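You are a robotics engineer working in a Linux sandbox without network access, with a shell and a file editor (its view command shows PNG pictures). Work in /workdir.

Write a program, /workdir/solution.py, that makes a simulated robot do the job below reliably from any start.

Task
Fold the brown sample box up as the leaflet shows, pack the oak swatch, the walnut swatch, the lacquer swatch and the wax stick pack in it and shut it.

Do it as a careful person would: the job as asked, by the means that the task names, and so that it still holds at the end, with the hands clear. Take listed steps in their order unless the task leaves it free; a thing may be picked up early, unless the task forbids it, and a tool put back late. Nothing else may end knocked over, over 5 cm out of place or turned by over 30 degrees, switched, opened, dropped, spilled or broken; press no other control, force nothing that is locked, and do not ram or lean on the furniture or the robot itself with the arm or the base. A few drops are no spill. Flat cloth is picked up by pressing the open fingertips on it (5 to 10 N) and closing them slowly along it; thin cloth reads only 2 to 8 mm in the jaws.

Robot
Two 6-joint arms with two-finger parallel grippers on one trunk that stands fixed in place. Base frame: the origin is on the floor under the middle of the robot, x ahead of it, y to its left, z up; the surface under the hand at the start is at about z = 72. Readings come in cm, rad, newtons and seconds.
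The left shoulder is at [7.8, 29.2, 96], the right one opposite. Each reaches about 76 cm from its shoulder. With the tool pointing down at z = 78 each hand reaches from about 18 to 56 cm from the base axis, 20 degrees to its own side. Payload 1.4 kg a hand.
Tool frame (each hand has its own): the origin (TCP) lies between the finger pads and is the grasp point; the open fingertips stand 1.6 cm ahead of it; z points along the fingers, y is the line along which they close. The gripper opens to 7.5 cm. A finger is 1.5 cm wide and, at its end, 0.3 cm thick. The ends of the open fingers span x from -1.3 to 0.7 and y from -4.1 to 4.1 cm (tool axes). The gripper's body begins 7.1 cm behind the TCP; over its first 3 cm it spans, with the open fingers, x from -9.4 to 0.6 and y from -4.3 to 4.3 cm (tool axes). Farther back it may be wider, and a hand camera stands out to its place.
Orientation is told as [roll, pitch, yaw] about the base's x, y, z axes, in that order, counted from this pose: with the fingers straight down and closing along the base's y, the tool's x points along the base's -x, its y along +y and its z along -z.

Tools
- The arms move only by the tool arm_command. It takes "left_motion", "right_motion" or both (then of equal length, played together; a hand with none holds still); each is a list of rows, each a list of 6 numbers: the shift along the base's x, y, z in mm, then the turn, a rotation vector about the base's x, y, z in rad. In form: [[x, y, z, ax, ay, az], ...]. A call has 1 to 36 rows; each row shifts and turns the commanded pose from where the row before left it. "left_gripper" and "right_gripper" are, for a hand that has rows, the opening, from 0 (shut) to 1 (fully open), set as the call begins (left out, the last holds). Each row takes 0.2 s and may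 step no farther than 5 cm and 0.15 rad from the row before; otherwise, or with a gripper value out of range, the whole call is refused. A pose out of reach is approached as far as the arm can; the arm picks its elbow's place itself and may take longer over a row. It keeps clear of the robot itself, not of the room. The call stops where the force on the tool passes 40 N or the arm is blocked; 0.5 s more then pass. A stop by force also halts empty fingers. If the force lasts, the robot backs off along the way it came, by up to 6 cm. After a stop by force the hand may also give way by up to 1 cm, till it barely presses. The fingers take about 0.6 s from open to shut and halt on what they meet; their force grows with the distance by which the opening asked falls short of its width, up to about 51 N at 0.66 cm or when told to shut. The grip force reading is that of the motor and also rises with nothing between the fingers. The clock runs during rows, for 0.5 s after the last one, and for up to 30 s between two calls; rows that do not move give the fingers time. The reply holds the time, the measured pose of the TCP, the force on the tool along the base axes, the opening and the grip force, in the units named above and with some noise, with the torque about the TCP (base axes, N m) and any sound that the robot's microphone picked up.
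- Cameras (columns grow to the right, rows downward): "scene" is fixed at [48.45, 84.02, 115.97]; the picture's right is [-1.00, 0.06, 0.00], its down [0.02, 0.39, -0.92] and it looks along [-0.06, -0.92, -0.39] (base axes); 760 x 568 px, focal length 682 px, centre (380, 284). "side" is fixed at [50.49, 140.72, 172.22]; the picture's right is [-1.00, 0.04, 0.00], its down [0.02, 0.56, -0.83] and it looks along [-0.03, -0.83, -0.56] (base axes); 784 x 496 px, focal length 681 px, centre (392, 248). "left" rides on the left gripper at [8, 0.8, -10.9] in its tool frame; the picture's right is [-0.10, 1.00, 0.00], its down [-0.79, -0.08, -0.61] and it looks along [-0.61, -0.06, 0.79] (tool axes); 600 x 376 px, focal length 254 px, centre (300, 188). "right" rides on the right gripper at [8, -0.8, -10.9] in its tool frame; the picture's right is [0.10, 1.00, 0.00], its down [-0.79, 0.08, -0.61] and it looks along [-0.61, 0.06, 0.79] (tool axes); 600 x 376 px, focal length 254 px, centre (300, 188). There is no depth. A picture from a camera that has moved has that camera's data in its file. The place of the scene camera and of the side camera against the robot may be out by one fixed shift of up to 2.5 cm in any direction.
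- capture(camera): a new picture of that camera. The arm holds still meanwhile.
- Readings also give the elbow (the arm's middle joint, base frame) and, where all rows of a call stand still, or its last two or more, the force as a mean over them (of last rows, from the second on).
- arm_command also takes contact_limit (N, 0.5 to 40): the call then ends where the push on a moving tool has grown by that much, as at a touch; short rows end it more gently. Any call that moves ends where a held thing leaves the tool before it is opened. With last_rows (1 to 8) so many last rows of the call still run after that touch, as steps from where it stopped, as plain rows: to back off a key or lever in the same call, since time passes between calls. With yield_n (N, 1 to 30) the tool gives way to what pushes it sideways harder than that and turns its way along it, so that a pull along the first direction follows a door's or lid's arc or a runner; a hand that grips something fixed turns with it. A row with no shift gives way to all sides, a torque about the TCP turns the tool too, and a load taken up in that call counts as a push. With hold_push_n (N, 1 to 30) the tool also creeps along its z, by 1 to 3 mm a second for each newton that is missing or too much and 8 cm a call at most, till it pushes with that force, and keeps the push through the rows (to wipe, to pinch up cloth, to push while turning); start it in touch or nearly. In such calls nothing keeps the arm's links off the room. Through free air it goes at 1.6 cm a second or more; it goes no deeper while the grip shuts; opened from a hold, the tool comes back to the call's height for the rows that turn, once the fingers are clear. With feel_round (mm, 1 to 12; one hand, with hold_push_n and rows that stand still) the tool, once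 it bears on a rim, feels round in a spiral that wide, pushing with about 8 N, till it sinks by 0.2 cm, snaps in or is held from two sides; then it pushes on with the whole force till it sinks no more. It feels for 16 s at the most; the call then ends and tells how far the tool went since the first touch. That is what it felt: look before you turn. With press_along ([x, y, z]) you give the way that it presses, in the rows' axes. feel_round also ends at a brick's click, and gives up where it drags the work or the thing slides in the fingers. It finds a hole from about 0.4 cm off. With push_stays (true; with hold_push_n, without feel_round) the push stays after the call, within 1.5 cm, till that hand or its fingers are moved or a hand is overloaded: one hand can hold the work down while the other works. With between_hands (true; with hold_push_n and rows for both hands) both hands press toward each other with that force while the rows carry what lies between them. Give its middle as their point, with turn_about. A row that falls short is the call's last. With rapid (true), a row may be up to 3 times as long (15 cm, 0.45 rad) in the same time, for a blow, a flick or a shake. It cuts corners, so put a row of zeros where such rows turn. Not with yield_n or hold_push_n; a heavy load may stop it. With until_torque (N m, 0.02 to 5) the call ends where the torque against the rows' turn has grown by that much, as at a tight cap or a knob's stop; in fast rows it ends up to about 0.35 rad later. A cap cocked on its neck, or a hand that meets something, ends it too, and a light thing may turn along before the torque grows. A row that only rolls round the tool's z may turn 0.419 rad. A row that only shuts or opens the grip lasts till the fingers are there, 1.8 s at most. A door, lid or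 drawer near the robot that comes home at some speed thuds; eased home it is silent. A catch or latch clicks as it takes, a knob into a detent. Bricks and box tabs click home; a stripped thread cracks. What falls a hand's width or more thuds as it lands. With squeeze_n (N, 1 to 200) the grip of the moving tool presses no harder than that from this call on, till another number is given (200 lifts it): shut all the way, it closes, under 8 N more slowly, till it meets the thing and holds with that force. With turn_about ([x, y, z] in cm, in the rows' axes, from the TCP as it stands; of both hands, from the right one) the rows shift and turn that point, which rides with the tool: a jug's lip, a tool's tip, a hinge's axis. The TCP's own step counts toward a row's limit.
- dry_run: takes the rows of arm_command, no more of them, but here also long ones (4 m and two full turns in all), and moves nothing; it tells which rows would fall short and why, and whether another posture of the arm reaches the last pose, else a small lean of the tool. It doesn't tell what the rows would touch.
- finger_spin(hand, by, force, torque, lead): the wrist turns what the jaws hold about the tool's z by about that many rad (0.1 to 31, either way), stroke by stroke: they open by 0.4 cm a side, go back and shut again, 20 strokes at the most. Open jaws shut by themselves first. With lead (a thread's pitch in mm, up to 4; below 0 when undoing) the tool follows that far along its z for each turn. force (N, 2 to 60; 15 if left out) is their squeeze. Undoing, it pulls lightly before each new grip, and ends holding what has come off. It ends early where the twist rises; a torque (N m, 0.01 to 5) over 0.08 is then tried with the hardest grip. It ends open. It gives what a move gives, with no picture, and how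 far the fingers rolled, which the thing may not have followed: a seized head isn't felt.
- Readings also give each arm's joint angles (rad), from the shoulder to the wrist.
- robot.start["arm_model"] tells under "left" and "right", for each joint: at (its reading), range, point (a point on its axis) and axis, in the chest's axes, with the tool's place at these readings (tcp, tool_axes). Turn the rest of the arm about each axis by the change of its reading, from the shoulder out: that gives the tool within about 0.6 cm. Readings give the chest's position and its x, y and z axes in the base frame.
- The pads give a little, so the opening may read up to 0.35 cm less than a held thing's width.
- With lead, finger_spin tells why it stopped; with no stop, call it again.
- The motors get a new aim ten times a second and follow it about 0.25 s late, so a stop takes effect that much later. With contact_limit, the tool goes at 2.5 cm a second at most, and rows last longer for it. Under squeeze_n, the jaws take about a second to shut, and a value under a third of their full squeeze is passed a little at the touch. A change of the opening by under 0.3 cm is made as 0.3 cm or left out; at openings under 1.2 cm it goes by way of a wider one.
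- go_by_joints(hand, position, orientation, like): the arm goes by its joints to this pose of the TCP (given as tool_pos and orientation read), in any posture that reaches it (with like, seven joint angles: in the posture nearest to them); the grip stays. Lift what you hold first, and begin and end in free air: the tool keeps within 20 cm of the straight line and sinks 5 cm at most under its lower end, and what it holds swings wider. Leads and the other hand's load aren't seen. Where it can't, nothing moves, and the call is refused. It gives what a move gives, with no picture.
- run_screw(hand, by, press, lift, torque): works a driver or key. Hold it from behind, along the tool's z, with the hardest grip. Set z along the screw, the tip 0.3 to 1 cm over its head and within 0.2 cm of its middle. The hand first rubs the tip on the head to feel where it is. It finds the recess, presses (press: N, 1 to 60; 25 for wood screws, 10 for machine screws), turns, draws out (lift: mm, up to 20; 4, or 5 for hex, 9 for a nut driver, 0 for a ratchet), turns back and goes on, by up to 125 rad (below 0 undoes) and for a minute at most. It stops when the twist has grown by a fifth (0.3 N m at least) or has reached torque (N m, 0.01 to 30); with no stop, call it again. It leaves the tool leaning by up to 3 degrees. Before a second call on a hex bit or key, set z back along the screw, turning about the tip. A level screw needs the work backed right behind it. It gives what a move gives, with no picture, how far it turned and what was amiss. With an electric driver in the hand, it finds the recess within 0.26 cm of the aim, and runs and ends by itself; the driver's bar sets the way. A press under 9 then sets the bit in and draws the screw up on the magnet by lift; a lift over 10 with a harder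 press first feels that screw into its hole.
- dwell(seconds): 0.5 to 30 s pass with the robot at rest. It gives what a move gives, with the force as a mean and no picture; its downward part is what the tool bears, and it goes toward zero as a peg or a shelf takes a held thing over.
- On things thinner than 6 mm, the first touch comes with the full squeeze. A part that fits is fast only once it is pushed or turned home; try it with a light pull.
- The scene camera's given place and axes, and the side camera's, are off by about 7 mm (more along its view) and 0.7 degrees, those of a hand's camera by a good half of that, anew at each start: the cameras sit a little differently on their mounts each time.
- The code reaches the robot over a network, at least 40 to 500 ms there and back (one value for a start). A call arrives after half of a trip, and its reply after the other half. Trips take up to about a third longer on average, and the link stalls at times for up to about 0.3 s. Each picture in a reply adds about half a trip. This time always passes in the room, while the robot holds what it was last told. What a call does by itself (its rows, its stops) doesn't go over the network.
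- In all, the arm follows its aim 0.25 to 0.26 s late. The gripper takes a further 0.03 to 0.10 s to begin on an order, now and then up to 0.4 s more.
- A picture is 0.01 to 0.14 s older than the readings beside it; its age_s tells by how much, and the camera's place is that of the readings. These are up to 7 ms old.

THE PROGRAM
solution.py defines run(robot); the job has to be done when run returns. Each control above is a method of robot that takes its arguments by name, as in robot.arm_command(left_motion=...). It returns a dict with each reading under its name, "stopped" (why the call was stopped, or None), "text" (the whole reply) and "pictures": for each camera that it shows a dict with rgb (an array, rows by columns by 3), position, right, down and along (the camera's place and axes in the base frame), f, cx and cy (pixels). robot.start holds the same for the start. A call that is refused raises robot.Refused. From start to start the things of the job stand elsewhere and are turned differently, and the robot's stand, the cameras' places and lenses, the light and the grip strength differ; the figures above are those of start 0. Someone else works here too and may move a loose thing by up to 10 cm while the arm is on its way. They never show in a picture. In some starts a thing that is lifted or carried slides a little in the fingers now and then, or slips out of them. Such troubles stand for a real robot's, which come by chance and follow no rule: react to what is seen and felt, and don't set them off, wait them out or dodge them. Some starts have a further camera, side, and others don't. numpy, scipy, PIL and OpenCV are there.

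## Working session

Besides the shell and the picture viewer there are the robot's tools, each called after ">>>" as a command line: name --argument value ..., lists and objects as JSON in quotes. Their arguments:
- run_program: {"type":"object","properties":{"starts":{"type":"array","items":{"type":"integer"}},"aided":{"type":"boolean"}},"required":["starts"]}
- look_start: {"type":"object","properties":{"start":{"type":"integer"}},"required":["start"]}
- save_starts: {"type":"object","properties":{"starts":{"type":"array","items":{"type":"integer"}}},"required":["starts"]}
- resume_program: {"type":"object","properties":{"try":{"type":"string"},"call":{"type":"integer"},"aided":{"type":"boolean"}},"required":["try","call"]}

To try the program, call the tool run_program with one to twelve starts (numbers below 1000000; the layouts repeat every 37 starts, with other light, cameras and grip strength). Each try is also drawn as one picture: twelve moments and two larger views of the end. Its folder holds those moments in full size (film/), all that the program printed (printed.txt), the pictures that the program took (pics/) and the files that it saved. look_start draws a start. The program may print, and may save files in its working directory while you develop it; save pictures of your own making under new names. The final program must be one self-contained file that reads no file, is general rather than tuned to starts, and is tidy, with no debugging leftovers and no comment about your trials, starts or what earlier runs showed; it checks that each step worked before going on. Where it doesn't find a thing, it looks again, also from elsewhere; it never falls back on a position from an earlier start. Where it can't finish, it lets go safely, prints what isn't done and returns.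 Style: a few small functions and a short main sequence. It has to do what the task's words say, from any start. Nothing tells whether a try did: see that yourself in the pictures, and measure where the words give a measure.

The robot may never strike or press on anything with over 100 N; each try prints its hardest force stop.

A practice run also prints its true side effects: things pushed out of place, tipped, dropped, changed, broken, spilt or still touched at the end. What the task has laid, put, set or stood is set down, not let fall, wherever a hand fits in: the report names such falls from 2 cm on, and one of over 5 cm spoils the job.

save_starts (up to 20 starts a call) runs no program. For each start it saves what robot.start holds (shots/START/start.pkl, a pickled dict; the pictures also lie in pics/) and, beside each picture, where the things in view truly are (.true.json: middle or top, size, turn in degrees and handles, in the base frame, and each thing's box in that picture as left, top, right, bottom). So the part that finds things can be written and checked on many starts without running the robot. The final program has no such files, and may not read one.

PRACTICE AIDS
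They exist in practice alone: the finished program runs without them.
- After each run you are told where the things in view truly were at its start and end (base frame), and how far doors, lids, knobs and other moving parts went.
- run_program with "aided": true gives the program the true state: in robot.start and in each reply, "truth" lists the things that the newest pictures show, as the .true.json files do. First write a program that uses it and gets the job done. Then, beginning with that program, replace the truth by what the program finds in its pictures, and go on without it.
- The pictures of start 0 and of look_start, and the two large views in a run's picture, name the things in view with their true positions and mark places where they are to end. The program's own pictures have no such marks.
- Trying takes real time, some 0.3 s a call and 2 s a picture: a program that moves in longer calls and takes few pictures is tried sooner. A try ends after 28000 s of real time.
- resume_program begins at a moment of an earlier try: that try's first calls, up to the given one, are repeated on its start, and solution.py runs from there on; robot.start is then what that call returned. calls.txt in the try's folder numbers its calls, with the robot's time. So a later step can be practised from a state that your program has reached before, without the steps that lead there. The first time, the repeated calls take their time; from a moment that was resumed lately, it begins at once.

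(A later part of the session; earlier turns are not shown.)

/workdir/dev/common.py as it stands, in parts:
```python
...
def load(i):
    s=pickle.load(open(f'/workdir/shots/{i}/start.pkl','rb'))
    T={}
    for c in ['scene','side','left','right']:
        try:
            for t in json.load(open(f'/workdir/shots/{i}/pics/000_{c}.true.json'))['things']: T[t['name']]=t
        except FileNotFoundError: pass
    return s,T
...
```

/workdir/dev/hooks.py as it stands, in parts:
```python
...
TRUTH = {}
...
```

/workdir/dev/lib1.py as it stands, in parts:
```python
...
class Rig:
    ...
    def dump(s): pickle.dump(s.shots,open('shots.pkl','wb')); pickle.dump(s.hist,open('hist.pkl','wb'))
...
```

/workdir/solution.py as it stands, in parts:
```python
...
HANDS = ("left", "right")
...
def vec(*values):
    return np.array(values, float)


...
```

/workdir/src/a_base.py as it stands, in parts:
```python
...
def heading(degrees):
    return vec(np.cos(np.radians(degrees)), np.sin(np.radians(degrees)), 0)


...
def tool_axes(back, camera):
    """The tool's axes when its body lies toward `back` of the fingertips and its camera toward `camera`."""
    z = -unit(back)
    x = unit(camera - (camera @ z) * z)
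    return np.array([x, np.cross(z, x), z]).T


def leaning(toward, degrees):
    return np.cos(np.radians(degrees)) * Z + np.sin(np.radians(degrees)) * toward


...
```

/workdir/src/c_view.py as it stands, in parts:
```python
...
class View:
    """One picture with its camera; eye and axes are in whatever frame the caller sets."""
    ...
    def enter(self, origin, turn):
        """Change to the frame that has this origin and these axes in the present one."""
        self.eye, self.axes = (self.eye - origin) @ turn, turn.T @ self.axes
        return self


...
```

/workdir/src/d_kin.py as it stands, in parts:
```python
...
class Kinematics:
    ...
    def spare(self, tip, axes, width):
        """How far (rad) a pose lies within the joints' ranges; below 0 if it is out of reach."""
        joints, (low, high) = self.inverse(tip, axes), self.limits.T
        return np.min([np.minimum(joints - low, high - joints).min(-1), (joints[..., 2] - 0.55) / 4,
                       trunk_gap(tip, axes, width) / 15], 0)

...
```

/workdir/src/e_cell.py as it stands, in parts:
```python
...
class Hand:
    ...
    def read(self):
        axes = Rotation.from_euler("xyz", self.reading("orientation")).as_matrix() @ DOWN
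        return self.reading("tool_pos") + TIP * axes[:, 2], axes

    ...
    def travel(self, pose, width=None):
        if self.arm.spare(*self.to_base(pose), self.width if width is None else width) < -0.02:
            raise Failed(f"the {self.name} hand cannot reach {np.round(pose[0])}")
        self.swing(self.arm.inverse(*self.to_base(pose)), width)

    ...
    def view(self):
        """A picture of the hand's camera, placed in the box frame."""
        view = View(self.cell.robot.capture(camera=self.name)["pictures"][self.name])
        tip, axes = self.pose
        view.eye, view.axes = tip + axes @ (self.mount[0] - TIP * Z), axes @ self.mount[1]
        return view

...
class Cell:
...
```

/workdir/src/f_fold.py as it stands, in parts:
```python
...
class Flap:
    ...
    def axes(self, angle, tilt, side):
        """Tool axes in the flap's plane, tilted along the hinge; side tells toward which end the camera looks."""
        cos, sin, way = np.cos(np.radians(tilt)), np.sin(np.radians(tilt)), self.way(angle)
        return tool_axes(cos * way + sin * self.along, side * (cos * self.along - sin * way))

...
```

```bash
cd /workdir; cat src/f_fold.py
```

```text
# ---- Ways to work on the card ----

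LOW = 42
SQUARE = {"sideR": 92, "sideL": 92}
WORK_PLACES = [((x, y), yaw) for x, y, yaw in product((34, 37, 40), (-9, -13, -17, -21), range(-150, -221, -10))
               if x < 34 + (-142 - yaw) / 3]
UPRIGHT = (90, 75, 105, 60, 120, 48, 132)
TILTS = (0, 15, -15, 30, -30, 42, -42, 52, -52)
FLOOR_SPOTS = [(0, 1), (0, 3.5), (0, 5.5)]


def arrange(cell, plans, what):
    """Plan a step, by the first of the ways to plan it that works out; if need be, slide the box to where it does."""
    for attempt, plan in product(range(3), plans):
        found, here = plan(), (cell.origin, cell.turn, cell.margin)
        if found:
            return found
        for spot, yaw in sorted(WORK_PLACES, key=lambda place: np.linalg.norm(place[0] - cell.origin[:2]) + abs(wrap(place[1] - cell.yaw)) / 4):
            cell.origin, cell.turn, cell.margin = vec(*spot, here[0][2]), turn_z(yaw), 0.1
            found = plan()
            cell.origin, cell.turn, cell.margin = here
            if found:
                note("--- arrange", what, spot, yaw)  # dev
                steer(cell, spot, yaw)
                found = plan()
                break
        if found:
            return found
    raise Failed(f"the hands cannot reach the {what}")


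class Flap:
    """A panel's hinge as it lies now: a point on it, the way out when flat, the way up, and the way along."""

    def __init__(self, angles, name):
        turn, shift = panel_frames({**angles, name: 0})[name]
        _, point, out, outline = PANELS[name]
        self.point, self.out, self.up = turn @ point + shift, turn @ out, turn @ Z
        self.along = turn @ np.abs(np.cross(Z, out))
        self.length = ((outline - point[:2]) @ out[:2]).max()
        self.upright = abs(self.along[2]) > 0.5
        self.along *= np.sign(self.along[2]) if self.upright else 1
        self.now = angles[name]
        self.low = self.now < LOW and not self.upright and self.point[2] < 1
        self.taken = float(np.clip(self.now + 33, 48, 62)) if self.low else self.now

    def way(self, angle):
        return np.cos(np.radians(angle)) * self.out + np.sin(np.radians(angle)) * self.up

    def at(self, angle, radius, along=0.0, inward=0.0):
        return self.point + radius * self.way(angle) + along * self.along + inward * self.way(angle + 90)

    def angle(self, point):
        return np.degrees(np.arctan2((point - self.point) @ self.up, (point - self.point) @ self.out))

    def axes(self, angle, tilt, side):
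        """Tool axes in the flap's plane, tilted along the hinge; side tells toward which end the camera looks."""
        cos, sin, way = np.cos(np.radians(tilt)), np.sin(np.radians(tilt)), self.way(angle)
        return tool_axes(cos * way + sin * self.along, side * (cos * self.along - sin * way))

    def grip(self, angle, along, tilt, side):
        """The pose that holds the flap by its faces."""
        return self.at(angle, 0.62 * self.length, along), self.axes(angle, tilt, side)

    def grips(self, angles, *how):
        tip, axes = self.grip(0, *how)
        turns = Rotation.from_rotvec(np.outer(angles, np.cross(self.out, self.up)), degrees=True).as_matrix()
        return list(zip(turns @ (tip - self.point) + self.point, turns @ axes))


def finger_pose(tip, axes, width, toward):
    """The pose that puts the fingertip on that side at a place."""
    return tip - width / 2 * axes[:, 1] * np.sign(axes[:, 1] @ toward), axes


def resting(most):
    """The angle to which a crease springs back after it was held for a while."""
    return 0.59 * most


def pinch_path(hand, flap, along, side):
    """Poses that roll the open hand about its inner fingertip, which presses on the card next to a flap."""
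    pivot, span = flap.at(0, flap.length - 6.9, along, CARD / 2), 6.9
    path = [finger_pose(pivot + lift * Z, flap.axes(86.5, 0, side), span + 0.9, -flap.out) for lift in (1.2, -0.3)]
    for lean, slack in ((-3.5, 0.9), (-3.5, 0.2), (-1, 0.1), (6, 0), (15, -0.3), (24, -0.8), (31, -1.5), (37, -1.9)):
        pose = finger_pose(pivot, flap.axes(90 + lean, 0, side), span + slack, -flap.out)
        path.append(hand.pushing(pose, -30 * Z, pivot - pose[0]) if hand.reaches([pose]) else pose)
    return path[:hand.follows(path)]


def plan_pinch(cell, name, places):
    flap = Flap(cell.angles, name)
    length, way = max(((len(pinch_path(way[0], flap, *way[1:])), way) for way in product((cell.right, cell.left), places, (1, -1))),
                      key=lambda pair: pair[0])
    return way if length >= 9 else None


def pinch_lift(cell, name, places):
    """Crease a flat flap so that its edge stays off the table."""
    flap = Flap(cell.angles, name)
    hand, along, side = arrange(cell, [partial(plan_pinch, cell, name, places)], name)
    note("--- pinch", name, hand.name, along, side)  # dev
    cell.other(hand).park()
    tip, axes = pinch_path(hand, flap, along, side)[0]
    hand.travel((tip + 5 * Z, axes), 7.5)
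    hand.look(slid=0.4, **{name: 4})
    path = pinch_path(hand, flap, along, side)
    hand.move(path[:1])
    hand.trim()
    hand.move(path[1:3], step=1.2, settle=1)
    with suppress(Failed):
        hand.move(path[3:4], 0, squeeze_n=21, settle=5)
        where(hand, "shut", name)  # dev
        hand.move(path[4:], turn=0.06, settle=1)
    where(hand, "rolled", name)  # dev
    if hand.width > 3:
        cell.wait(20)
        where(hand, "held", name)  # dev
    hand.move([hand.pushing(hand.pose, -8 * Z)], 7.5, settle=1)
    hand.move([(tip + 0.5 * Z - 0.5 * flap.out, flap.axes(105, 0, side)), (tip + 5 * Z, axes)])
    cell.angles[name] = max(cell.angles[name], 25 if flap.length < 4.2 else 19)
    hand.look(slid=1.2, **{name: 10})


def holding_path(hand, spot, lean, swing, turn, press=20):
    toward = turn_z(swing) @ hand.toward_shoulder(spot)
    pose = spot, tool_axes(leaning(toward, lean), turn_z(turn) @ toward)
    return [(spot + 7 * Z, pose[1]), (spot + 1.2 * Z, pose[1]), pose, hand.pushing(pose, -press * Z) if press and hand.reaches([pose], 0) else pose]


def hold_beside(holder, spots, room):
    """A way to press on the card at one of the spots, clear of the room that the other arm takes."""
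    card = card_points(holder.cell.angles)
    for (lean, swing), spot, turn in product(((12, 0), (26, 0), (30, 35), (30, -35), (38, 0)), spots, (0, 45, -45, 85, -85)):
        hold = vec(*spot, CARD), lean, swing, turn
        pose = holding_path(holder, *hold, 0)[2]
        if gap(holder.room([pose], 0), room) > 3 and not hand_meets(pose, 0, card[card[:, 2] > 0.8], 0.6):
            path = holding_path(holder, *hold)
            if holder.reaches(path, 0) and gap(holder.room(path[3:], 0), room) > 3:
                return hold


def hold_down(holder, hold):
    holder.cell.other(holder).park()
    holder.travel(holding_path(holder, *hold)[0], 0)
    holder.look(slid=0.3)
    holder.move(holding_path(holder, *hold)[1:], step=1.5, settle=1)
    where(holder, "holding", "-")  # dev


def approach(flap, along, tilt, side):
    """Poses that bring the fingers, 3 cm open, round a flap's edge; under a low flap, one slides along the table."""
    tip, axes = flap.grip(flap.taken, along, tilt, side)
    if not flap.low:
        return [(tip - back * axes[:, 2], axes) for back in (5.5, 3, 0)]
    edge, low = flap.at(flap.now, flap.length, along), 0.2 + 0.45 * abs(np.sin(np.radians(tilt)))
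    under = edge - flap.way(flap.taken) * (edge[2] - low) / flap.way(flap.taken)[2]
    outside = edge + 0.7 * flap.out + (low - edge[2]) * Z
    path = [finger_pose(spot, axes, 3, flap.out) for spot in (outside + 4 * Z, outside + 0.6 * Z, outside, under)]
    return path + [(under - 0.3 * Z, axes)]


def rolls(cell, name, least, goal, places, tilts):
    """The ways to turn a flap in one grip, the best first: how far, with which hand, and how."""
    flap, found = Flap(cell.angles, name), []
    angles = np.linspace(flap.taken, goal, 25)
    card = card_points(cell.angles, np.array(NAMES)[CARRIED[name]])
    needed = np.sum([angle < least or resting(angle) < flap.now + 3 for angle in angles])
    for tilt, along, side in product(tilts, places, (-1, 1)):
        path = flap.grips(angles, along, tilt, side)
        for hand in (cell.right, cell.left):
            count = hand.follows(path, 0.3)
            if count > needed and hand.reaches(approach(flap, along, tilt, side), 3):
                count = next((k for k in range(count) if hand_meets(path[k], 0.3, card)), count)
                if count > needed:
                    score = angles[count - 1] - 12 * (abs(along) > 7) - 0.5 * tilts.index(tilt)
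                    found.append((score, angles[count - 1], hand, (along, tilt, side)))
    return [way[1:] for way in sorted(found, key=lambda way: -way[0])]


def take_flap(hand, name, *how, squeeze=200):
    """Grip a flap by its faces. Returns the angle at which it is held."""
    cell = hand.cell
    hand.travel(approach(Flap(cell.angles, name), *how)[0], 3)
    hand.look(slid=0.4, **{name: 4})
    flap = Flap(cell.angles, name)
    path = approach(flap, *how)
    hand.move(path[1:2])
    hand.trim()
    hand.move(path[2:4], step=0.7 if flap.low else 1.2, settle=1)
    where(hand, "around", name)  # dev
    hand.move(path[-1:], 0, squeeze_n=squeeze, settle=5)
    where(hand, "gripped", name)  # dev
    if hand.width < 0.1:
        raise Failed(f"the fingers missed the {name}")
    return flap.taken


def let_go(hand, slid=1.2, **unsure):
    hand.move([hand.aim], 3, settle=1)
    hand.back_off(5.5)
    hand.look(slid, **unsure)


def plan_roll(cell, name, least, goal, places, tilts, spots):
    flap = Flap(cell.angles, name)
    for limit, hand, how in rolls(cell, name, least, goal, places, tilts)[:6]:
        if not spots:
            return limit, hand, how, None
        path = flap.grips(np.linspace(flap.taken, limit, 8), *how)
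        hold = hold_beside(cell.other(hand), spots, hand.room(path + approach(flap, *how)[:1], 3))
        if hold:
            return limit, hand, how, hold


def roll_flap(cell, name, enough, goal, places, tilts=TILTS, spots=()):
    """Grip a flap by its faces and turn it toward the goal; the other hand holds the box at one of the spots, if any."""
    flap = Flap({**cell.angles, **(SQUARE if name[:-1] != "side" else {})}, name)
    limit, hand, how, hold = arrange(cell, [partial(plan_roll, cell, name, least, goal, places, tilts, spots) for least in (enough, 0)], name)
    note("--- roll", name, limit, hand.name, *how, *(hold or ()))  # dev
    hold_down(cell.other(hand), hold) if hold else cell.other(hand).park()
    try:
        start = take_flap(hand, name, *how)
        path = flap.grips(np.linspace(start, limit, 9), *how)
        hand.move(path if hold else [hand.pushing(pose, -3 * Z) for pose in path], turn=0.07, settle=2)
        where(hand, "rolled", name, PANELS[name][0])  # dev
        cell.wait(5 if flap.upright else 30)
        where(hand, "held", name, PANELS[name][0])  # dev
        rest = cell.angles[name] = resting(limit)
        hand.move(flap.grips(np.linspace(limit, max(rest + 6, start), 5), *how), turn=0.09)
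    except Failed:
        let_go(hand, 2.5, **{name: 30})
    else:
        let_go(hand, 0.3 if hold else 1.2, **{name: 12})
    if hold:
        hand.park()
        cell.other(hand).back_off(7)


def pressing_route(flap, goal, along, side):
    """One fingertip stands on the card while the other one lays a raised flap over toward it."""
    pivot = flap.at(0, -min(flap.length + 1.3, 6.8 - flap.length * np.cos(np.radians(flap.now))), along, CARD / 2)
    axes = flap.axes(90 + np.clip((flap.now - 65) / 2, 0, 12), 0, side)
    route = [(finger_pose(pivot + lift * Z, axes, 7.5, -flap.out), 7.5, np.zeros(3)) for lift in (7, 3.5, -0.3)]
    route.append((route[-1][0], 7.5, -12 * Z))
    for angle in np.linspace(flap.now, goal, 8)[1:]:
        span = flap.at(angle, 0.66 * flap.length, along, -0.3) - pivot
        width = min(np.linalg.norm(span), 7.5)
        axes = flap.axes(90 + np.degrees(np.arcsin(span[2] / width)), 0, side)
        route.append((finger_pose(pivot, axes, width, -flap.out), width, -22 * Z))
    return route


def can_follow(hand, route):
    return all(hand.reaches([pose], width) and hand.reaches([hand.pushing(pose, force)], width) for pose, width, force in route)


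def plan_press(cell, name, goal, places):
    flap, card = Flap(cell.angles, name), card_points(cell.angles, np.array(NAMES)[CARRIED[name]])
    for along, hand, side in product(places, (cell.right, cell.left), (1, -1)):
        route = pressing_route(flap, goal, along, side)
        if can_follow(hand, route) and not any(hand_meets(pose, width, card[card[:, 2] > 0.8]) for pose, width, _ in route):
            return hand, (goal, along, side)


def press_flap(cell, name, goal, places):
    """Lay a raised flap far over, so that it springs back to upright."""
    hand, how = arrange(cell, [partial(plan_press, cell, name, goal, places)], name)
    note("--- press", name, hand.name, *how)  # dev
    cell.other(hand).park()
    hand.travel(*pressing_route(Flap(cell.angles, name), *how)[0][:2])
    hand.look(slid=0.4, **{name: 4})
    route = pressing_route(Flap(cell.angles, name), *how)
    hand.move([route[1][0]])
    hand.trim(0.25)
    follow(hand, route[2:], name, step=1.5, turn=0.08)
    cell.wait(30)
    where(hand, "held", name)  # dev
    follow(hand, [(pose, width, -10 * Z) for pose, width, _ in route[-3:2:-2]], name)
    hand.move([pose for pose, _, _ in route[2::-2]], 7.5)
    cell.angles[name] = resting(goal)
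    hand.look(slid=0.8, **{name: 12})


def fold_flap(cell, name, places, rest):
    """Turn a flap that lies on the table past upright until it stays at about this angle by itself."""
    goal, middle = min(rest / resting(1), 178), [along for along in places if abs(along) < 7]
    for attempt in range(10):
        if cell.angles[name] > rest - 6:
            return
        if cell.angles[name] < (19 if attempt < 2 else 11):
            pinch_lift(cell, name, middle)
        elif cell.angles[name] < 55:
            roll_flap(cell, name, 105, min(goal, 155), places)
        else:
            press_flap(cell, name, goal, middle)
    raise Failed(f"the {name} does not stay up")


def ear_spots(name):
    ear = PANELS[name][1][:2]
    return sorted((spot for spot in product((-5, 0, 5), (-10, -5, 0, 5, 10)) if np.linalg.norm(spot - ear) > 12.5),
                  key=lambda spot: abs(spot[1]) > 7)


def fold_ear(cell, name):
    spots = ear_spots(name)
    for _ in range(4):
        if cell.angles[name] > 70:
            return
        roll_flap(cell, name, 140, 150, (0.0,), UPRIGHT, spots)


def steer(cell, spot, yaw):
    """Slide the box to a place and heading, by a raised side."""
    for _ in range(4):
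        shift, swing = (vec(*spot, cell.origin[2]) - cell.origin) @ cell.turn, wrap(yaw - cell.yaw)
        if np.linalg.norm(shift) < 1.5 and abs(swing) < 4:
            return
        shares, best = np.linspace(0, 1, 11), (0, None)
        for tilt, name, hand, along, side in product(TILTS, ("sideR", "sideL"), (cell.right, cell.left), (3, -3, 6, -6), (-1, 1)):
            flap, angle = Flap(cell.angles, name), cell.angles[name]
            if angle > LOW and hand.reaches(approach(flap, along, tilt, side), 3):
                tip, axes = flap.grip(angle, along, tilt, side)
                path = [(turn_z(share * swing) @ tip + share * shift, turn_z(share * swing) @ axes) for share in shares]
                count = hand.follows(path, 3)
                if count > best[0] and not hand_meets(path[0], 3, card_points(cell.angles, [name])):
                    best = count, hand, name, path[:count], (along, tilt, side)
        if best[0] < 3:
            raise Failed("the box cannot be moved to where both hands reach it")
        count, hand, name, path, how = best
        note("--- steer", name, hand.name, count, *how)  # dev
        cell.other(hand).park()
        take_flap(hand, name, *how)
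        tip, axes = Flap(cell.angles, name).grip(cell.angles[name] + 4, *how)
        hand.move([(turn_z(share * swing) @ tip + share * shift, turn_z(share * swing) @ axes) for share in shares[:count]],
                  step=1.2, turn=0.05, settle=1)
        cell.origin = cell.origin + cell.turn @ shift * shares[count - 1]
        cell.turn = cell.turn @ turn_z(swing * shares[count - 1])
        where(hand, "steered", name)  # dev
        let_go(hand)


def follow(hand, route, name, **options):
    """Go along a route of poses, each with its opening and the force that it takes."""
    for pose, width, force in route:
        with suppress(Slipped):
            hand.move([hand.pushing(pose, force)], width, **options)
        where(hand, "route", *name.split())  # dev


def plan_held(cell, route_for, spots):
    """A hand and a way for a route, and how the other hand can hold the box meanwhile."""
    for tilt, hand, side in product(TILTS[:7], (cell.left, cell.right), (1, -1)):
        route = route_for(cell.angles, 0, tilt, side)
        if can_follow(hand, route):
            room = np.concatenate([hand.room([pose, hand.pushing(pose, force)], width) for pose, width, force in route])
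            hold = hold_beside(cell.other(hand), spots, room)
            if hold:
                return hand, (0, tilt, side), hold


def lifting_route(angles, *how):
    """The inner wall, held by its faces, draws the front wall up and lets it down again."""
    route = [(pose, 3, np.zeros(3)) for pose in approach(Flap(angles, "inner"), *how)[:1]]
    for front, bend, pull in ((15, 5, 1), (35, -5, 3), (52, -22, 5), (65, -33, 6), (45, -15, 2), (30, 0, 0)):
        pose = Flap({**angles, "front": front}, "inner").grip(angles["inner"] + bend, *how)
        route.append((pose, 0, pull * Flap(angles, "front").way(front + 90)))
    return route


def lift_front(cell):
    hand, how, hold = arrange(cell, [partial(plan_held, cell, lifting_route, FLOOR_SPOTS)], "front wall")
    note("--- lift front", hand.name, *how, *hold)  # dev
    hold_down(cell.other(hand), hold)
    take_flap(hand, "inner", *how)
    follow(hand, lifting_route(cell.angles, *how)[1:], "front inner", step=0.8)
    cell.angles["front"] = 27
    let_go(hand, 0.3, front=12, inner=12)
    hand.park()
    cell.other(hand).back_off(7)


def closing_route(angles, along, tilt, side):
    """One finger raises the front wall; then the other one turns the inner wall over the ears and down."""
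    flap, route = Flap(angles, "front"), []
    for back, up in ((7.0, 5), (6.2, 0.9), (4.2, 0.7)):
        route.append((finger_pose(flap.at(0, back, along) + up * Z, flap.axes(50, tilt, side), 7.2, -Y), 7.2, np.zeros(3)))
    for front, radius, lean, width, *force in ((45, 3.6, 46, 7.2, 2.5, 2), (65, 3.8, 42, 7.2, 4, 2), (76, 3.8, 40, 7.2, 5, 0),
                                               (76, 3.7, 40, 5.2, 4, -1), (76, 3.4, 52, 4.4, 1.5, -5), (78, 3.0, 68, 3.8, 0, -8),
                                               (84, 2.6, 85, 3.0, 0, -8), (90, 2.4, 92, 2.0, 0, -5), (90, 2.2, 92, 0.8, 0, -4)):
        pose = finger_pose(flap.at(front, radius, along, -CARD / 2), flap.axes(lean, tilt, side), width, -Y)
        route.append((pose, width, vec(0, *force)))
    return route


def close_front(cell):
    hand, how, hold = arrange(cell, [partial(plan_held, cell, closing_route, FLOOR_SPOTS)], "front wall")
    note("--- close front", hand.name, *how, *hold)  # dev
    hold_down(cell.other(hand), hold)
    hand.travel(*closing_route(cell.angles, *how)[0][:2])
    hand.look(inner=4, front=4)
    route = closing_route(cell.angles, *how)
    hand.move([route[1][0]])
    hand.trim(0.25)
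    follow(hand, route[2:6], step=0.8, turn=0.08)
    pose, width, force = route[5]
    for _ in range(3):
        force = force + np.clip((pose[0] - hand.pose[0]) * vec(1.5, 1.5, 3), -2, 2)
        follow(hand, [(pose, width, force)])
    follow(hand, [(*route[6][:2], route[6][2] + force - route[5][2])] + route[7:], step=0.8, turn=0.08)
    cell.angles.update(front=90, inner=180)
    let_go(hand, 0.3)
    where(hand, "free")  # dev
    hand.park()
    cell.other(hand).back_off(7)
```

```bash
cd /workdir; cat dev/go; cat dev/mk2; cat dev/fake.py; for f in x6 x7 x8 x9 x10; do echo "## $f"; cat dev/$f.py; done; cat dev/evl.py dev/surv.py dev/dbg.py dev/common.py dev/log dev/cp; ls runs | tail -20
```

```text
#!/bin/bash
# go xN.py start [cp.pkl] : dry test and build
cd /workdir; CP=$3 python3 dev/fake.py dev/$1 $2 | cut -c1-200 | tail -${T:-30}; dev/mk2 dev/$1 $3
#!/usr/bin/env python3
# mk2 experiment.py [checkpoint.pkl]
import sys,glob,base64,zlib,py_compile
s=''.join(open(f).read() for f in sorted(glob.glob('/workdir/src/[a-y]_*.py')))+open('/workdir/dev/hooks.py').read()+open(sys.argv[1]).read()
s+='\nBLOB=%r\n'%(base64.b64encode(zlib.compress(open(sys.argv[2],'rb').read())).decode() if len(sys.argv)>2 else None)
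open('/workdir/solution.py','w').write(s); py_compile.compile('/workdir/solution.py',doraise=True)
# offline dry test: a robot that goes exactly where it is told; looks do nothing.  fake.py xN.py start [x y yaw]
import sys,os,time
exec(open('/workdir/dev/dbg.py').read())
os.makedirs('/tmp/fake',exist_ok=True); os.chdir('/tmp/fake')
exec(open('/workdir/dev/hooks.py').read()); exec(open('/workdir/'+sys.argv[1]).read()); BLOB=None
if os.environ.get('CP'):
    import base64,zlib; BLOB=base64.b64encode(zlib.compress(open('/workdir/'+os.environ['CP'],'rb').read()))
S,T=load(int(sys.argv[2])); S['truth']=list(T.values())
if len(sys.argv)>3:
    b=T['brown sample box']; b['centre'][:2]=map(float,sys.argv[3:5]); b['yaw']=float(sys.argv[5])
class Fake:
    Refused=Exception
    def __init__(s): s.start=S; s.r={k:v for k,v in (pickle.load(open('/workdir/'+os.environ['CP'],'rb'))['reply'] if os.environ.get('CP') else S).items() if k not in('pictures','truth')}; s.r['text']=''; s.r['stopped']=None; s.cell=None
    def arm_command(s,**kw):
        r=dict(s.r)
        for h in HANDS:
            if h+'_motion' in kw:
                p,A=readpose(r,h)
                for row in kw[h+'_motion']:
                    assert np.linalg.norm(row[:3])<=50 and np.linalg.norm(row[3:])<=.15,row
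                    p=p+np.array(row[:3])/10; A=rot(row[3:])@A
                r[h+'_tool_pos']=p; r[h+'_orientation']=Rotation.from_matrix(A@DOWN).as_euler('xyz')
                K=Kinematics(S,h)
                if K.spare(p+TIP*A[:,2],A,2)<-.1: note('UNREACH',h,p)
                if h+'_gripper' in kw: r[h+'_gripper_width']=max(7.5*kw[h+'_gripper'],4.5 if kw.get('squeeze_n',200)<30 else 0.2)
        s.r=r; return r
    def dwell(s,**kw): return s.r
Hand.look=lambda self,slid=0,**u: dict.fromkeys(NAMES,1.0)
Hand.view=lambda self: None
where=lambda *a: None
_n=note
note=lambda *a: None if a[0]=='  trim' else _n(*a)
t=time.time(); run(Fake()); print(open('log.txt').read()); print('%.1fs'%(time.time()-t))
## x6
def job(robot):
    cell=restore(robot,BLOB); L,R=cell.left,cell.right
    cell.angles.update(bearR=-9,bearL=-18,fearR=-9,fearL=-18)
    for n in ('bearR','bearL','fearL','fearR'):
        fold_ear(cell,n); where(R,'after '+n)
    checkpoint(cell,'ears')
    fold_flap(cell,'inner',(4.7,-4.7,0),enough=55); checkpoint(cell,'inner')
    lift_front(cell); checkpoint(cell,'lifted')
    close_front(cell); checkpoint(cell,'front')
## x7
def job(robot):
    cell=Cell(robot); truebox(cell)
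    for name,places in (('inner',(4.7,-4.7)),('tuck',(0,3,-3,5,-5)),('sideR',(2,-2,5,-5)),('sideL',(2,-2,5,-5))):
        for k in range(2):
            if plan_pinch(cell,name,places) and cell.angles[name]<19: pinch_lift(cell,name,places)
## x8
def job(robot):
    cell=restore(robot,BLOB); L,R=cell.left,cell.right; hand=L
    W=lambda h,t: where(h,t,'front','inner','top')
    def mv(*a,**k):
        with suppress(Failed): hand.move(*a,**k)
    pose=R.pose
    for f in ((0,0,-30),(0,4,-32),(0,9,-32),(-4,6,-36)):
        with suppress(Failed): R.move([R.pushing(pose,vec(*f))],step=1,settle=2)
        W(R,'press')
    R.look()
    cell.wait(20); W(R,'waited')
    mv([hand.aim],3,settle=4); W(hand,'open')
    with suppress(Failed): R.move([R.pushing(R.pose,-10*Z)],step=1,settle=2)
    W(R,'eased')
    with suppress(Failed): R.move([(R.pose[0]+2*Z,R.pose[1])],step=1,settle=2)
    W(R,'free')
## x9
def job(robot):
    cell=restore(robot,BLOB); L,R=cell.left,cell.right
    cell.angles.update(front=90,inner=180)
    for d in (vec(3,4,1),vec(2,4,1)):
        with suppress(Failed): R.move([(R.pose[0]+d,R.pose[1])])
    L.back_off(7); L.park(); R.look(slid=1)
    steer(cell,(34.5,-14),-202)
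    for n,p in (('wingL',(1.5,4,-.5)),('tuck',(0,3,-3,5,-5)),('wingR',(1.5,4,-.5))):
        if n=='wingR': steer(cell,(39,-16),-160)
        fold_flap(cell,n,p,enough=72); note('DONE',n)
    checkpoint(cell,'flaps')
    raise_lid(cell)
    checkpoint(cell,'raised')
## x10
def job(robot):
    cell=restore(robot,BLOB); L,R=cell.left,cell.right
    raise_lid(cell)
    checkpoint(cell,'raised')
    shut_lid(cell)
# evl.py : re-fit stored looks without truth
import sys,time
exec(open('/workdir/dev/dbg.py').read())
def mkview(l,before=True):
    eye,axes=l['before'][1:] if before else (l['eye'],l['axes'])
    return View(dict(rgb=l['rgb'],position=eye,right=axes[:,0],down=axes[:,1],along=axes[:,2],f=l['f'],cx=l['centre'][0],cy=l['centre'][1]))
def looks(runs):
    for r in runs:
        for d in glob.glob('/workdir/runs/%s*/looks.pkl'%r):
            for l in pickle.load(open(d,'rb')): yield d.split('/')[-2][:3],l
if __name__=='__main__':
    rng=np.random.default_rng(0); bad=[]
    for r,l in looks(sys.argv[1:]):
        A=dict(l['before'][0]); T=dict(A)
        for k,s in l['unsure'].items(): A[k]+=rng.normal()*s*.5
        v=mkview(l); sh=fit_close(v,A,l['tip'],l['slid'],l['unsure'])
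        e={k:(round(T[k]),round(A[k]-T[k])) for k in l['unsure'] if k in l['truth']}
        if sh<.55 or any(abs(x[1])>5 for x in e.values()): print(r,l['n'],l['hand'][0],'%.2f'%sh,e); bad.append(draw(v,A)); cv2.putText(bad[-1],'%s %d'%(r,l['n']),(3,20),0,.7,(255,0,255),2)
        else: print('.',end='')
    grid(bad[:12],3)
import sys,time
exec(open('/workdir/dev/dbg.py').read())
A=dict.fromkeys(HINGES,0.); ims=[]
for i in map(int,sys.argv[1:]):
    s,T=load(i); t0=time.time(); b=T['brown sample box']; o0=vec(40,0,72)
    views=[View(p).enter(o0,np.eye(3)) for k,p in s['pictures'].items() if k!='side']
    spot,yaw,vs=find_box(views,A,45,range(0,360,5)); origin,turn=spot+o0,turn_z(yaw)
    out='%d box %s %.0f views %d'%(i,(origin-b['centre'])[:2].round(1),wrap(yaw-b['yaw']),len(vs)); cov=[card_points(A)]
    for name in ITEMS:
        true=(vec(*T[name]['centre'])-b['centre'])@turn_z(b['yaw']); f=find_item(vs,A,name,np.zeros(3),60)
        out+=' | %s '%name[:3]+('%.1f %.0f'%(np.linalg.norm((f[0]-true)[:2]),wrap(f[1]-T[name]['yaw']+b['yaw'],180)) if f else 'NONE')
        if f: cov.append(plane(f[0],3,.7).reshape(-1,3))
    tb=Table(vs,origin,turn,np.concatenate(cov))
    im=np.zeros((151,151,3),'u1'); im[tb.free>0]=(170,190,210); im[tb.clear<0]=(120,40,40); im[tb.marked(tb.cells(np.concatenate(cov)@turn.T+origin))>0]=(220,170,90)
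    im=cv2.resize(im[130:30:-1,125:10:-1],None,fx=2,fy=2,interpolation=0); cv2.putText(im,str(i),(3,14),0,.5,(255,255,0),2); ims.append(im)
    print(out,'%.1fs'%(time.time()-t0),flush=True)
grid(ims,8)
import sys; sys.path.insert(0,'/workdir/dev')
from common import *
import glob
for f in sorted(glob.glob('/workdir/src/[a-y]_*.py')): exec(compile(open(f).read(),f,'exec'))
def draw(v,angles,sc=1):
    im=cv2.resize(v.rgb,None,fx=sc,fy=sc,interpolation=cv2.INTER_CUBIC)
    panel,points,at,normal,off,found=match_edges(v,angles,4)
    for a,o,f in zip(at,off,found): cv2.circle(im,(int(a[0]*sc),int(a[1]*sc)),1,(0,255,0) if f and abs(o)<1.6 else (255,0,0),-1)
    return im
def grid(ims,cols,fn='/tmp/m.png'):
    h=max(i.shape[0] for i in ims);w=max(i.shape[1] for i in ims)
    W=np.zeros((h*((len(ims)+cols-1)//cols),w*cols,3),'u1')
    for k,i in enumerate(ims): W[h*(k//cols):h*(k//cols)+i.shape[0],w*(k%cols):w*(k%cols)+i.shape[1]]=i
    Image.fromarray(W).save(fn)
def readpose(r,h): return vec(*r[h+'_tool_pos']),Rotation.from_euler('xyz',r[h+'_orientation']).as_matrix()@DOWN
np.set_printoptions(precision=2,suppress=True,linewidth=200)
import json,pickle,glob,numpy as np,cv2
from PIL import Image
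def load(i):
    s=pickle.load(open(f'/workdir/shots/{i}/start.pkl','rb'))
    T={}
    for c in ['scene','side','left','right']:
        try:
            for t in json.load(open(f'/workdir/shots/{i}/pics/000_{c}.true.json'))['things']: T[t['name']]=t
        except FileNotFoundError: pass
    return s,T
def proj(c,P):
    d=np.asarray(P,float)-np.array(c['position'])
    z=d@np.array(c['along'])
    return np.stack([c['cx']+c['f']*(d@np.array(c['right']))/z,c['cy']+c['f']*(d@np.array(c['down']))/z],-1),z
def boxframe(T):
    b=T['brown sample box']; a=np.radians(b['yaw'])
    return np.array(b['centre'][:2]),a
def rect(c,o,a,xr,yr,res,z=72.3):
    xs=np.arange(xr[0],xr[1],1/res); ys=np.arange(yr[1],yr[0],-1/res)
    X,Y=np.meshgrid(xs,ys)
    P=np.stack([o[0]+X*np.cos(a)-Y*np.sin(a),o[1]+X*np.sin(a)+Y*np.cos(a),0*X+z],-1)
    uv,zz=proj(c,P)
    uv[zz<1]=-10
    return cv2.remap(np.asarray(c['rgb']),uv[...,0].astype('f4')-.5,uv[...,1].astype('f4')-.5,cv2.INTER_CUBIC)
#!/bin/bash
cd /workdir; cat $(dev/last)/log.txt | grep -v -e trim -e '~~~' -e '\^\^\^' | cut -c1-170 | tail -${1:-200}
#!/usr/bin/env python3
# cp run n -> /workdir/cp.pkl (state after call n of that run)
import sys,glob,pickle
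d=sorted(glob.glob('/workdir/runs/'+sys.argv[1]+'*'))[-1]
open('/workdir/cp.pkl','wb').write(pickle.load(open(d+'/cps.pkl','rb'))[int(sys.argv[2])]); print(d)
039_start17
040_start21
040_start5
041_start10
041_start2
041_start21
042_start10
042_start2
042_start21
043_start17
044_start17
045_start17
046_start17
047_start17
048_start17
049_start17
050_start17
051_start17
052_start17
053_start17
```

View /workdir/start0/pics/000_scene.png

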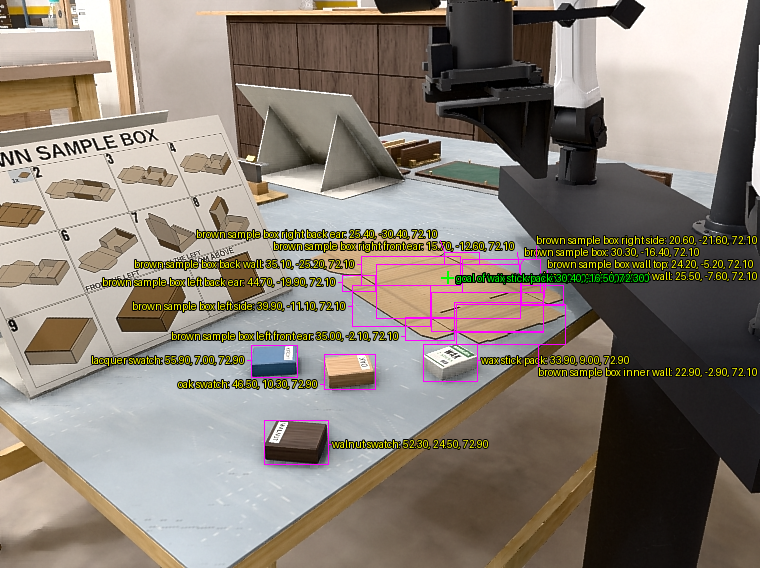

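```bash
cd /workdir
python3 - <<'E'
exec(open('/workdir/dev/dbg.py').read())
for i in range(0,37,4):
    s,T=load(i); print(i,s['left_tool_pos'],s['right_tool_pos'],s['left_orientation'],s['chest position'],list(s['pictures']),np.round(s['pictures']['scene']['position']))
K={h:Kinematics(s,h) for h in HANDS}
for h,tips in (('right',[(30,-26,102),(32,-20,102),(33,-14,102),(30,-34,102)]),('left',[(30,24,102),(33,14,102),(36,12,102),(40,18,102)])):
  for t in tips:
    print(h,t,[[round(float(K[h].spare(vec(*t),tool_axes(leaning(-X,l),heading(c)),7.5)),2) for c in (130,180,230)] for l in (0,12,25)])
E
```

```text
0 [28.32, 17.76, 100.8] [25.89, -8.49, 100.91] [-0.008, -0.002, 0.0] [0.01, -0.0, 95.99] ['scene', 'right', 'left', 'side'] [ 48.  84. 116.]
4 [35.89, 15.55, 93.3] [31.76, -10.12, 93.13] [0.004, 0.016, -0.003] [0.0, 0.0, 96.0] ['scene', 'right', 'left', 'side'] [ 71.  87. 109.]
8 [37.43, 44.87, 92.99] [32.59, -22.28, 99.84] [0.014, -0.004, 0.004] [-0.0, 0.0, 96.02] ['scene', 'right', 'left', 'side'] [ 80.  78. 103.]
12 [30.5, 25.11, 101.44] [26.63, -6.07, 99.47] [0.005, 0.001, 0.0] [0.0, 0.0, 95.98] ['scene', 'right', 'left', 'side'] [ 71.  87. 114.]
16 [34.11, 19.76, 93.05] [25.61, -9.03, 100.18] [-0.002, 0.005, 0.0] [0.02, 0.01, 96.0] ['scene', 'right', 'left', 'side'] [ 78.  74. 110.]
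20 [36.66, 14.1, 93.13] [35.68, -16.81, 95.05] [0.012, 0.012, -0.004] [-0.0, -0.02, 95.99] ['scene', 'right', 'left', 'side'] [ 51.  87. 123.]
24 [35.83, 16.95, 93.17] [30.48, -13.63, 95.63] [0.001, -0.007, 0.0] [0.0, -0.02, 96.0] ['scene', 'right', 'left', 'side'] [ 19. -76. 114.]
28 [24.95, 47.75, 100.61] [26.52, -6.24, 97.67] [0.014, 0.0, 0.003] [0.0, 0.01, 96.01] ['scene', 'right', 'left', 'side'] [ 56. 121. 139.]
32 [32.91, 5.69, 93.26] [28.47, -17.46, 102.11] [-0.01, -0.002, -0.003] [0.0, 0.02, 96.01] ['scene', 'right', 'left', 'side'] [   0. -110.  130.]
36 [34.29, 50.53, 93.13] [28.71, -16.99, 98.89] [0.018, -0.003, 0.002] [-0.0, -0.0, 96.0] ['scene', 'right', 'left', 'side'] [ 63. 121. 139.]
right (30, -26, 102) [[-0.0, -0.01, -0.0], [0.18, 0.18, 0.18], [0.36, 0.34, 0.35]]
right (32, -20, 102) [[-0.01, -0.03, -0.02], [0.19, 0.18, 0.18], [0.34, 0.31, 0.32]]
right (33, -14, 102) [[-0.03, -0.07, -0.07], [0.18, 0.15, 0.15], [0.31, 0.28, 0.27]]
right (30, -34, 102) [[-0.0, -0.01, -0.0], [0.18, 0.18, 0.18], [0.35, 0.34, 0.36]]
left (30, 24, 102) [[-0.01, -0.01, -0.0], [0.18, 0.18, 0.18], [0.34, 0.33, 0.36]]
left (33, 14, 102) [[-0.07, -0.07, -0.03], [0.15, 0.15, 0.18], [0.27, 0.28, 0.31]]
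left (36, 12, 102) [[-0.16, -0.15, -0.08], [0.11, 0.11, 0.17], [0.24, 0.24, 0.28]]
left (40, 18, 102) [[-0.19, -0.2, -0.12], [0.13, 0.12, 0.17], [0.24, 0.24, 0.28]]
```

```bash
cd /workdir; cat > dev/x11.py <<'E'
LOOKOUTS = {"right": ((31, -30, 145), (32, -16, 200)), "left": ((31, 28, 190), (33, 12, 165))}
def job(robot):
    cell=Cell(robot); out=[]
    def keep(v,tag): out.append(dict(tag=tag,rgb=v.rgb,position=v.eye,right=v.axes[:,0],down=v.axes[:,1],along=v.axes[:,2],f=v.f,cx=v.centre[0],cy=v.centre[1]))
    for k in range(2):
        for hand in (cell.left,cell.right):
            x,y,c=LOOKOUTS[hand.name][k]
            hand.travel((vec(x,y,30),tool_axes(leaning(heading(c),8),heading(c))),7.5)
        for hand in (cell.left,cell.right): keep(hand.view(),hand.name)
        if k==0:
            for n in ('scene','side'):
                if n in robot.start['pictures']: keep(View(robot.capture(camera=n)['pictures'][n]).enter(cell.origin,cell.turn),n)
    pickle.dump(dict(views=out,truth=TRUTH,mounts=[h.mount for h in (cell.left,cell.right)]),open('survey.pkl','wb'))
E
dev/mk2 dev/x11.py
```

```text
(no output)
```

>>> run_program --starts '[0,3,8,12,15,21,24,28,32,34]'

```text
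start 0: the program ran to its end; ended at 12 s after 10 calls; force stops 0; side effects: none; picture: runs/054_start0/film.png
truly, at the start (base frame, cm): brown sample box middle [30.3, -16.4, 72.1], turned -151.0 degrees; oak swatch middle [46.5, 10.3, 72.9], turned -82.0 degrees; brown sample box inside top [30.4, -16.5, 72.3], turned -151.0 degrees; walnut swatch middle [52.3, 24.5, 72.9], turned 78.0 degrees; lacquer swatch middle [55.9, 7.0, 72.9], turned -88.0 degrees; wax stick pack middle [33.9, 9.0, 72.9], turned 120.0 degrees; brown sample box front wall middle [25.5, -7.6, 72.1], turned to -0.0 degrees (shut 90.0, open 0.0); brown sample box wall top middle [24.2, -5.2, 72.1], turned to -0.0 degrees (shut 90.0, open 0.0); brown sample box inner wall middle [22.9, -2.9, 72.1], turned to 0.0 degrees (shut 90.0, open 0.0); brown sample box right front ear middle [15.7, -12.6, 72.1], turned to -0.0 degrees (shut 90.0, open 0.0); brown sample box left front ear middle [35.0, -2.1, 72.1], turned to -0.0 degrees (shut 90.0, open 0.0); brown sample box right side middle [20.6, -21.6, 72.1], turned to 0.0 degrees (shut 90.0, open 0.0); brown sample box left side middle [39.9, -11.1, 72.1], turned to 0.0 degrees (shut 90.0, open 0.0); brown sample box back wall middle [35.1, -25.2, 72.1], turned to -0.0 degrees (shut 90.0, open 0.0); brown sample box right back ear middle [25.4, -30.4, 72.1], turned to 0.0 degrees (shut 90.0, open 0.0); brown sample box left back ear middle [44.7, -19.9, 72.1], turned to 0.0 degrees (shut 90.0, open 0.0)
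truly, at the end (base frame, cm): brown sample box middle [30.3, -16.4, 72.1], turned -151.0 degrees; oak swatch middle [46.5, 10.3, 72.9], turned -82.0 degrees; brown sample box inside top [30.4, -16.5, 72.3], turned -151.0 degrees; walnut swatch middle [52.3, 24.5, 72.9], turned 78.0 degrees; lacquer swatch middle [55.9, 7.0, 72.9], turned -88.0 degrees; wax stick pack middle [33.9, 9.0, 72.9], turned 120.0 degrees; brown sample box left side middle [39.9, -11.1, 72.1], turned to 0.0 degrees (shut 90.0, open 0.0); brown sample box back wall middle [35.1, -25.2, 72.1], turned to -0.0 degrees (shut 90.0, open 0.0); brown sample box front wall middle [25.5, -7.6, 72.1], turned to -0.0 degrees (shut 90.0, open 0.0); brown sample box right side middle [20.6, -21.6, 72.1], turned to 0.0 degrees (shut 90.0, open 0.0); brown sample box wall top middle [24.2, -5.2, 72.1], turned to -0.0 degrees (shut 90.0, open 0.0); brown sample box left back ear middle [44.7, -19.9, 72.1], turned to 0.0 degrees (shut 90.0, open 0.0); brown sample box left front ear middle [35.0, -2.1, 72.1], turned to -0.0 degrees (shut 90.0, open 0.0); brown sample box right back ear middle [25.4, -30.4, 72.1], turned to 0.0 degrees (shut 90.0, open 0.0); brown sample box inner wall middle [22.9, -2.9, 72.1], turned to 0.0 degrees (shut 90.0, open 0.0); brown sample box right front ear middle [15.7, -12.6, 72.1], turned to -0.0 degrees (shut 90.0, open 0.0)
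truly, parts that move: brown sample box front wall turns from 90 (shut) to 0 (open) degrees: -0 at the start, -0 to -0 on the way, -0 at the end; brown sample box wall top turns from 90 (shut) to 0 (open) degrees: -0 at the start, -0 to -0 on the way, -0 at the end; brown sample box inner wall turns from 90 (shut) to 0 (open) degrees: 0 at the start, 0 to 0 on the way, 0 at the end; brown sample box right front ear turns from 90 (shut) to 0 (open) degrees: -0 at the start, -0 to -0 on the way, -0 at the end; brown sample box left front ear turns from 90 (shut) to 0 (open) degrees: -0 at the start, -0 to -0 on the way, -0 at the end; brown sample box right side turns from 90 (shut) to 0 (open) degrees: 0 at the start, 0 to 0 on the way, 0 at the end; brown sample box left side turns from 90 (shut) to 0 (open) degrees: 0 at the start, 0 to 0 on the way, 0 at the end; brown sample box back wall turns from 90 (shut) to 0 (open) degrees: -0 at the start, -0 to -0 on the way, -0 at the end

start 3: the program ran to its end; ended at 9 s after 10 calls; force stops 0; side effects: none; picture: runs/054_start3/film.png
truly, at the start (base frame, cm): brown sample box middle [40.6, -13.2, 72.1], turned -169.0 degrees; oak swatch middle [52.2, 12.4, 72.9], turned -77.0 degrees; brown sample box inside top [40.7, -13.4, 72.3], turned -169.0 degrees; walnut swatch middle [67.7, 2.5, 72.9], turned 32.0 degrees; lacquer swatch middle [61.1, -7.3, 72.9], turned -154.0 degrees; wax stick pack middle [74.2, 13.6, 72.9], turned -176.0 degrees; brown sample box inner wall middle [37.7, 1.8, 72.1], turned to -0.0 degrees (shut 90.0, open 0.0); brown sample box wall top middle [38.2, -0.8, 72.1], turned to -0.0 degrees (shut 90.0, open 0.0); brown sample box right side middle [29.8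, -15.3, 72.1], turned to 0.0 degrees (shut 90.0, open 0.0); brown sample box front wall middle [38.7, -3.4, 72.1], turned to -0.0 degrees (shut 90.0, open 0.0); brown sample box right back ear middle [31.8, -25.1, 72.1], turned to 0.0 degrees (shut 90.0, open 0.0); brown sample box left front ear middle [49.5, -1.1, 72.1], turned to -0.0 degrees (shut 90.0, open 0.0); brown sample box right front ear middle [27.9, -5.3, 72.1], turned to -0.0 degrees (shut 90.0, open 0.0); brown sample box back wall middle [42.6, -23.1, 72.1], turned to -0.0 degrees (shut 90.0, open 0.0); brown sample box right lid wing middle [34.6, -34.6, 72.1], turned to 0.0 degrees (shut 90.0, open 0.0); brown sample box lid middle [44.4, -32.4, 72.1], turned to 0.0 degrees (shut 90.0, open 0.0)
truly, at the end (base frame, cm): brown sample box middle [40.6, -13.2, 72.1], turned -169.0 degrees; oak swatch middle [52.2, 12.4, 72.9], turned -77.0 degrees; brown sample box inside top [40.7, -13.4, 72.3], turned -169.0 degrees; walnut swatch middle [67.7, 2.5, 72.9], turned 32.0 degrees; lacquer swatch middle [61.1, -7.3, 72.9], turned -154.0 degrees; wax stick pack middle [74.2, 13.6, 72.9], turned -176.0 degrees; brown sample box right side middle [29.8, -15.3, 72.1], turned to 0.0 degrees (shut 90.0, open 0.0); brown sample box right back ear middle [31.8, -25.1, 72.1], turned to 0.0 degrees (shut 90.0, open 0.0); brown sample box inner wall middle [37.7, 1.8, 72.1], turned to -0.0 degrees (shut 90.0, open 0.0); brown sample box back wall middle [42.6, -23.1, 72.1], turned to -0.0 degrees (shut 90.0, open 0.0); brown sample box right front ear middle [27.9, -5.3, 72.1], turned to -0.0 degrees (shut 90.0, open 0.0); brown sample box wall top middle [38.2, -0.8, 72.1], turned to -0.0 degrees (shut 90.0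, open 0.0); brown sample box front wall middle [38.7, -3.4, 72.1], turned to -0.0 degrees (shut 90.0, open 0.0); brown sample box right lid wing middle [34.6, -34.6, 72.1], turned to 0.0 degrees (shut 90.0, open 0.0); brown sample box lid middle [44.4, -32.4, 72.1], turned to 0.0 degrees (shut 90.0, open 0.0); brown sample box left side middle [51.5, -11.1, 72.1], turned to 0.0 degrees (shut 90.0, open 0.0)
truly, parts that move: brown sample box inner wall turns from 90 (shut) to 0 (open) degrees: -0 at the start, -0 to -0 on the way, -0 at the end; brown sample box wall top turns from 90 (shut) to 0 (open) degrees: -0 at the start, -0 to -0 on the way, -0 at the end; brown sample box right side turns from 90 (shut) to 0 (open) degrees: 0 at the start, 0 to 0 on the way, 0 at the end; brown sample box front wall turns from 90 (shut) to 0 (open) degrees: -0 at the start, -0 to -0 on the way, -0 at the end; brown sample box right back ear turns from 90 (shut) to 0 (open) degrees: 0 at the start, 0 to 0 on the way, 0 at the end; brown sample box left front ear turns from 90 (shut) to 0 (open) degrees: -0 at the start, -0 to -0 on the way, -0 at the end; brown sample box right front ear turns from 90 (shut) to 0 (open) degrees: -0 at the start, -0 to -0 on the way, -0 at the end; brown sample box back wall turns from 90 (shut) to 0 (open) degrees: -0 at the start, -0 to -0 on the way, -0 at the end

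start 8: the program ran to its end; ended at 10 s after 10 calls; force stops 0; side effects: none; picture: runs/054_start8/film.png
truly, at the start (base frame, cm): brown sample box middle [33.8, -24.8, 72.1], turned -122.0 degrees; oak swatch middle [51.4, 5.6, 72.9], turned 78.0 degrees; brown sample box inside top [33.9, -24.9, 72.3], turned -122.0 degrees; walnut swatch middle [70.4, 5.6, 72.9], turned 103.0 degrees; lacquer swatch middle [45.9, -8.6, 72.9], turned 109.0 degrees; wax stick pack middle [57.0, -13.6, 72.9], turned 79.0 degrees; brown sample box front wall middle [25.3, -19.4, 72.1], turned to -0.0 degrees (shut 90.0, open 0.0); brown sample box left side middle [39.7, -15.5, 72.1], turned to 0.0 degrees (shut 90.0, open 0.0); brown sample box wall top middle [23.0, -18.0, 72.1], turned to -0.0 degrees (shut 90.0, open 0.0); brown sample box back wall middle [42.2, -30.2, 72.1], turned to -0.0 degrees (shut 90.0, open 0.0); brown sample box right side middle [27.8, -34.1, 72.1], turned to 0.0 degrees (shut 90.0, open 0.0); brown sample box left front ear middle [31.0, -10.0, 72.1], turned to -0.0 degrees (shut 90.0, open 0.0); brown sample box inner wall middle [20.8, -16.6, 72.1], turned to 0.0 degrees (shut 90.0, open 0.0); brown sample box right front ear middle [19.2, -28.6, 72.1], turned to -0.0 degrees (shut 90.0, open 0.0); brown sample box left back ear middle [48.1, -20.9, 72.1], turned to 0.0 degrees (shut 90.0, open 0.0); brown sample box right back ear middle [36.3, -39.4, 72.1], turned to 0.0 degrees (shut 90.0, open 0.0)
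truly, at the end (base frame, cm): brown sample box middle [33.8, -24.8, 72.1], turned -122.0 degrees; oak swatch middle [51.4, 5.6, 72.9], turned 78.0 degrees; brown sample box inside top [33.9, -24.9, 72.3], turned -122.0 degrees; walnut swatch middle [70.4, 5.6, 72.9], turned 103.0 degrees; lacquer swatch middle [45.9, -8.6, 72.9], turned 109.0 degrees; wax stick pack middle [57.0, -13.6, 72.9], turned 79.0 degrees; brown sample box left front ear middle [31.0, -10.0, 72.1], turned to -0.0 degrees (shut 90.0, open 0.0); brown sample box front wall middle [25.3, -19.4, 72.1], turned to -0.0 degrees (shut 90.0, open 0.0); brown sample box left side middle [39.7, -15.5, 72.1], turned to 0.0 degrees (shut 90.0, open 0.0); brown sample box wall top middle [23.0, -18.0, 72.1], turned to -0.0 degrees (shut 90.0, open 0.0); brown sample box inner wall middle [20.8, -16.6, 72.1], turned to 0.0 degrees (shut 90.0, open 0.0); brown sample box left back ear middle [48.1, -20.9, 72.1], turned to 0.0 degrees (shut 90.0, open 0.0); brown sample box back wall middle [42.2, -30.2, 72.1], turned to -0.0 degrees (shut 90.0, open 0.0); brown sample box right front ear middle [19.2, -28.6, 72.1], turned to -0.0 degrees (shut 90.0, open 0.0); brown sample box right side middle [27.8, -34.1, 72.1], turned to 0.0 degrees (shut 90.0, open 0.0); brown sample box right back ear middle [36.3, -39.4, 72.1], turned to 0.0 degrees (shut 90.0, open 0.0)
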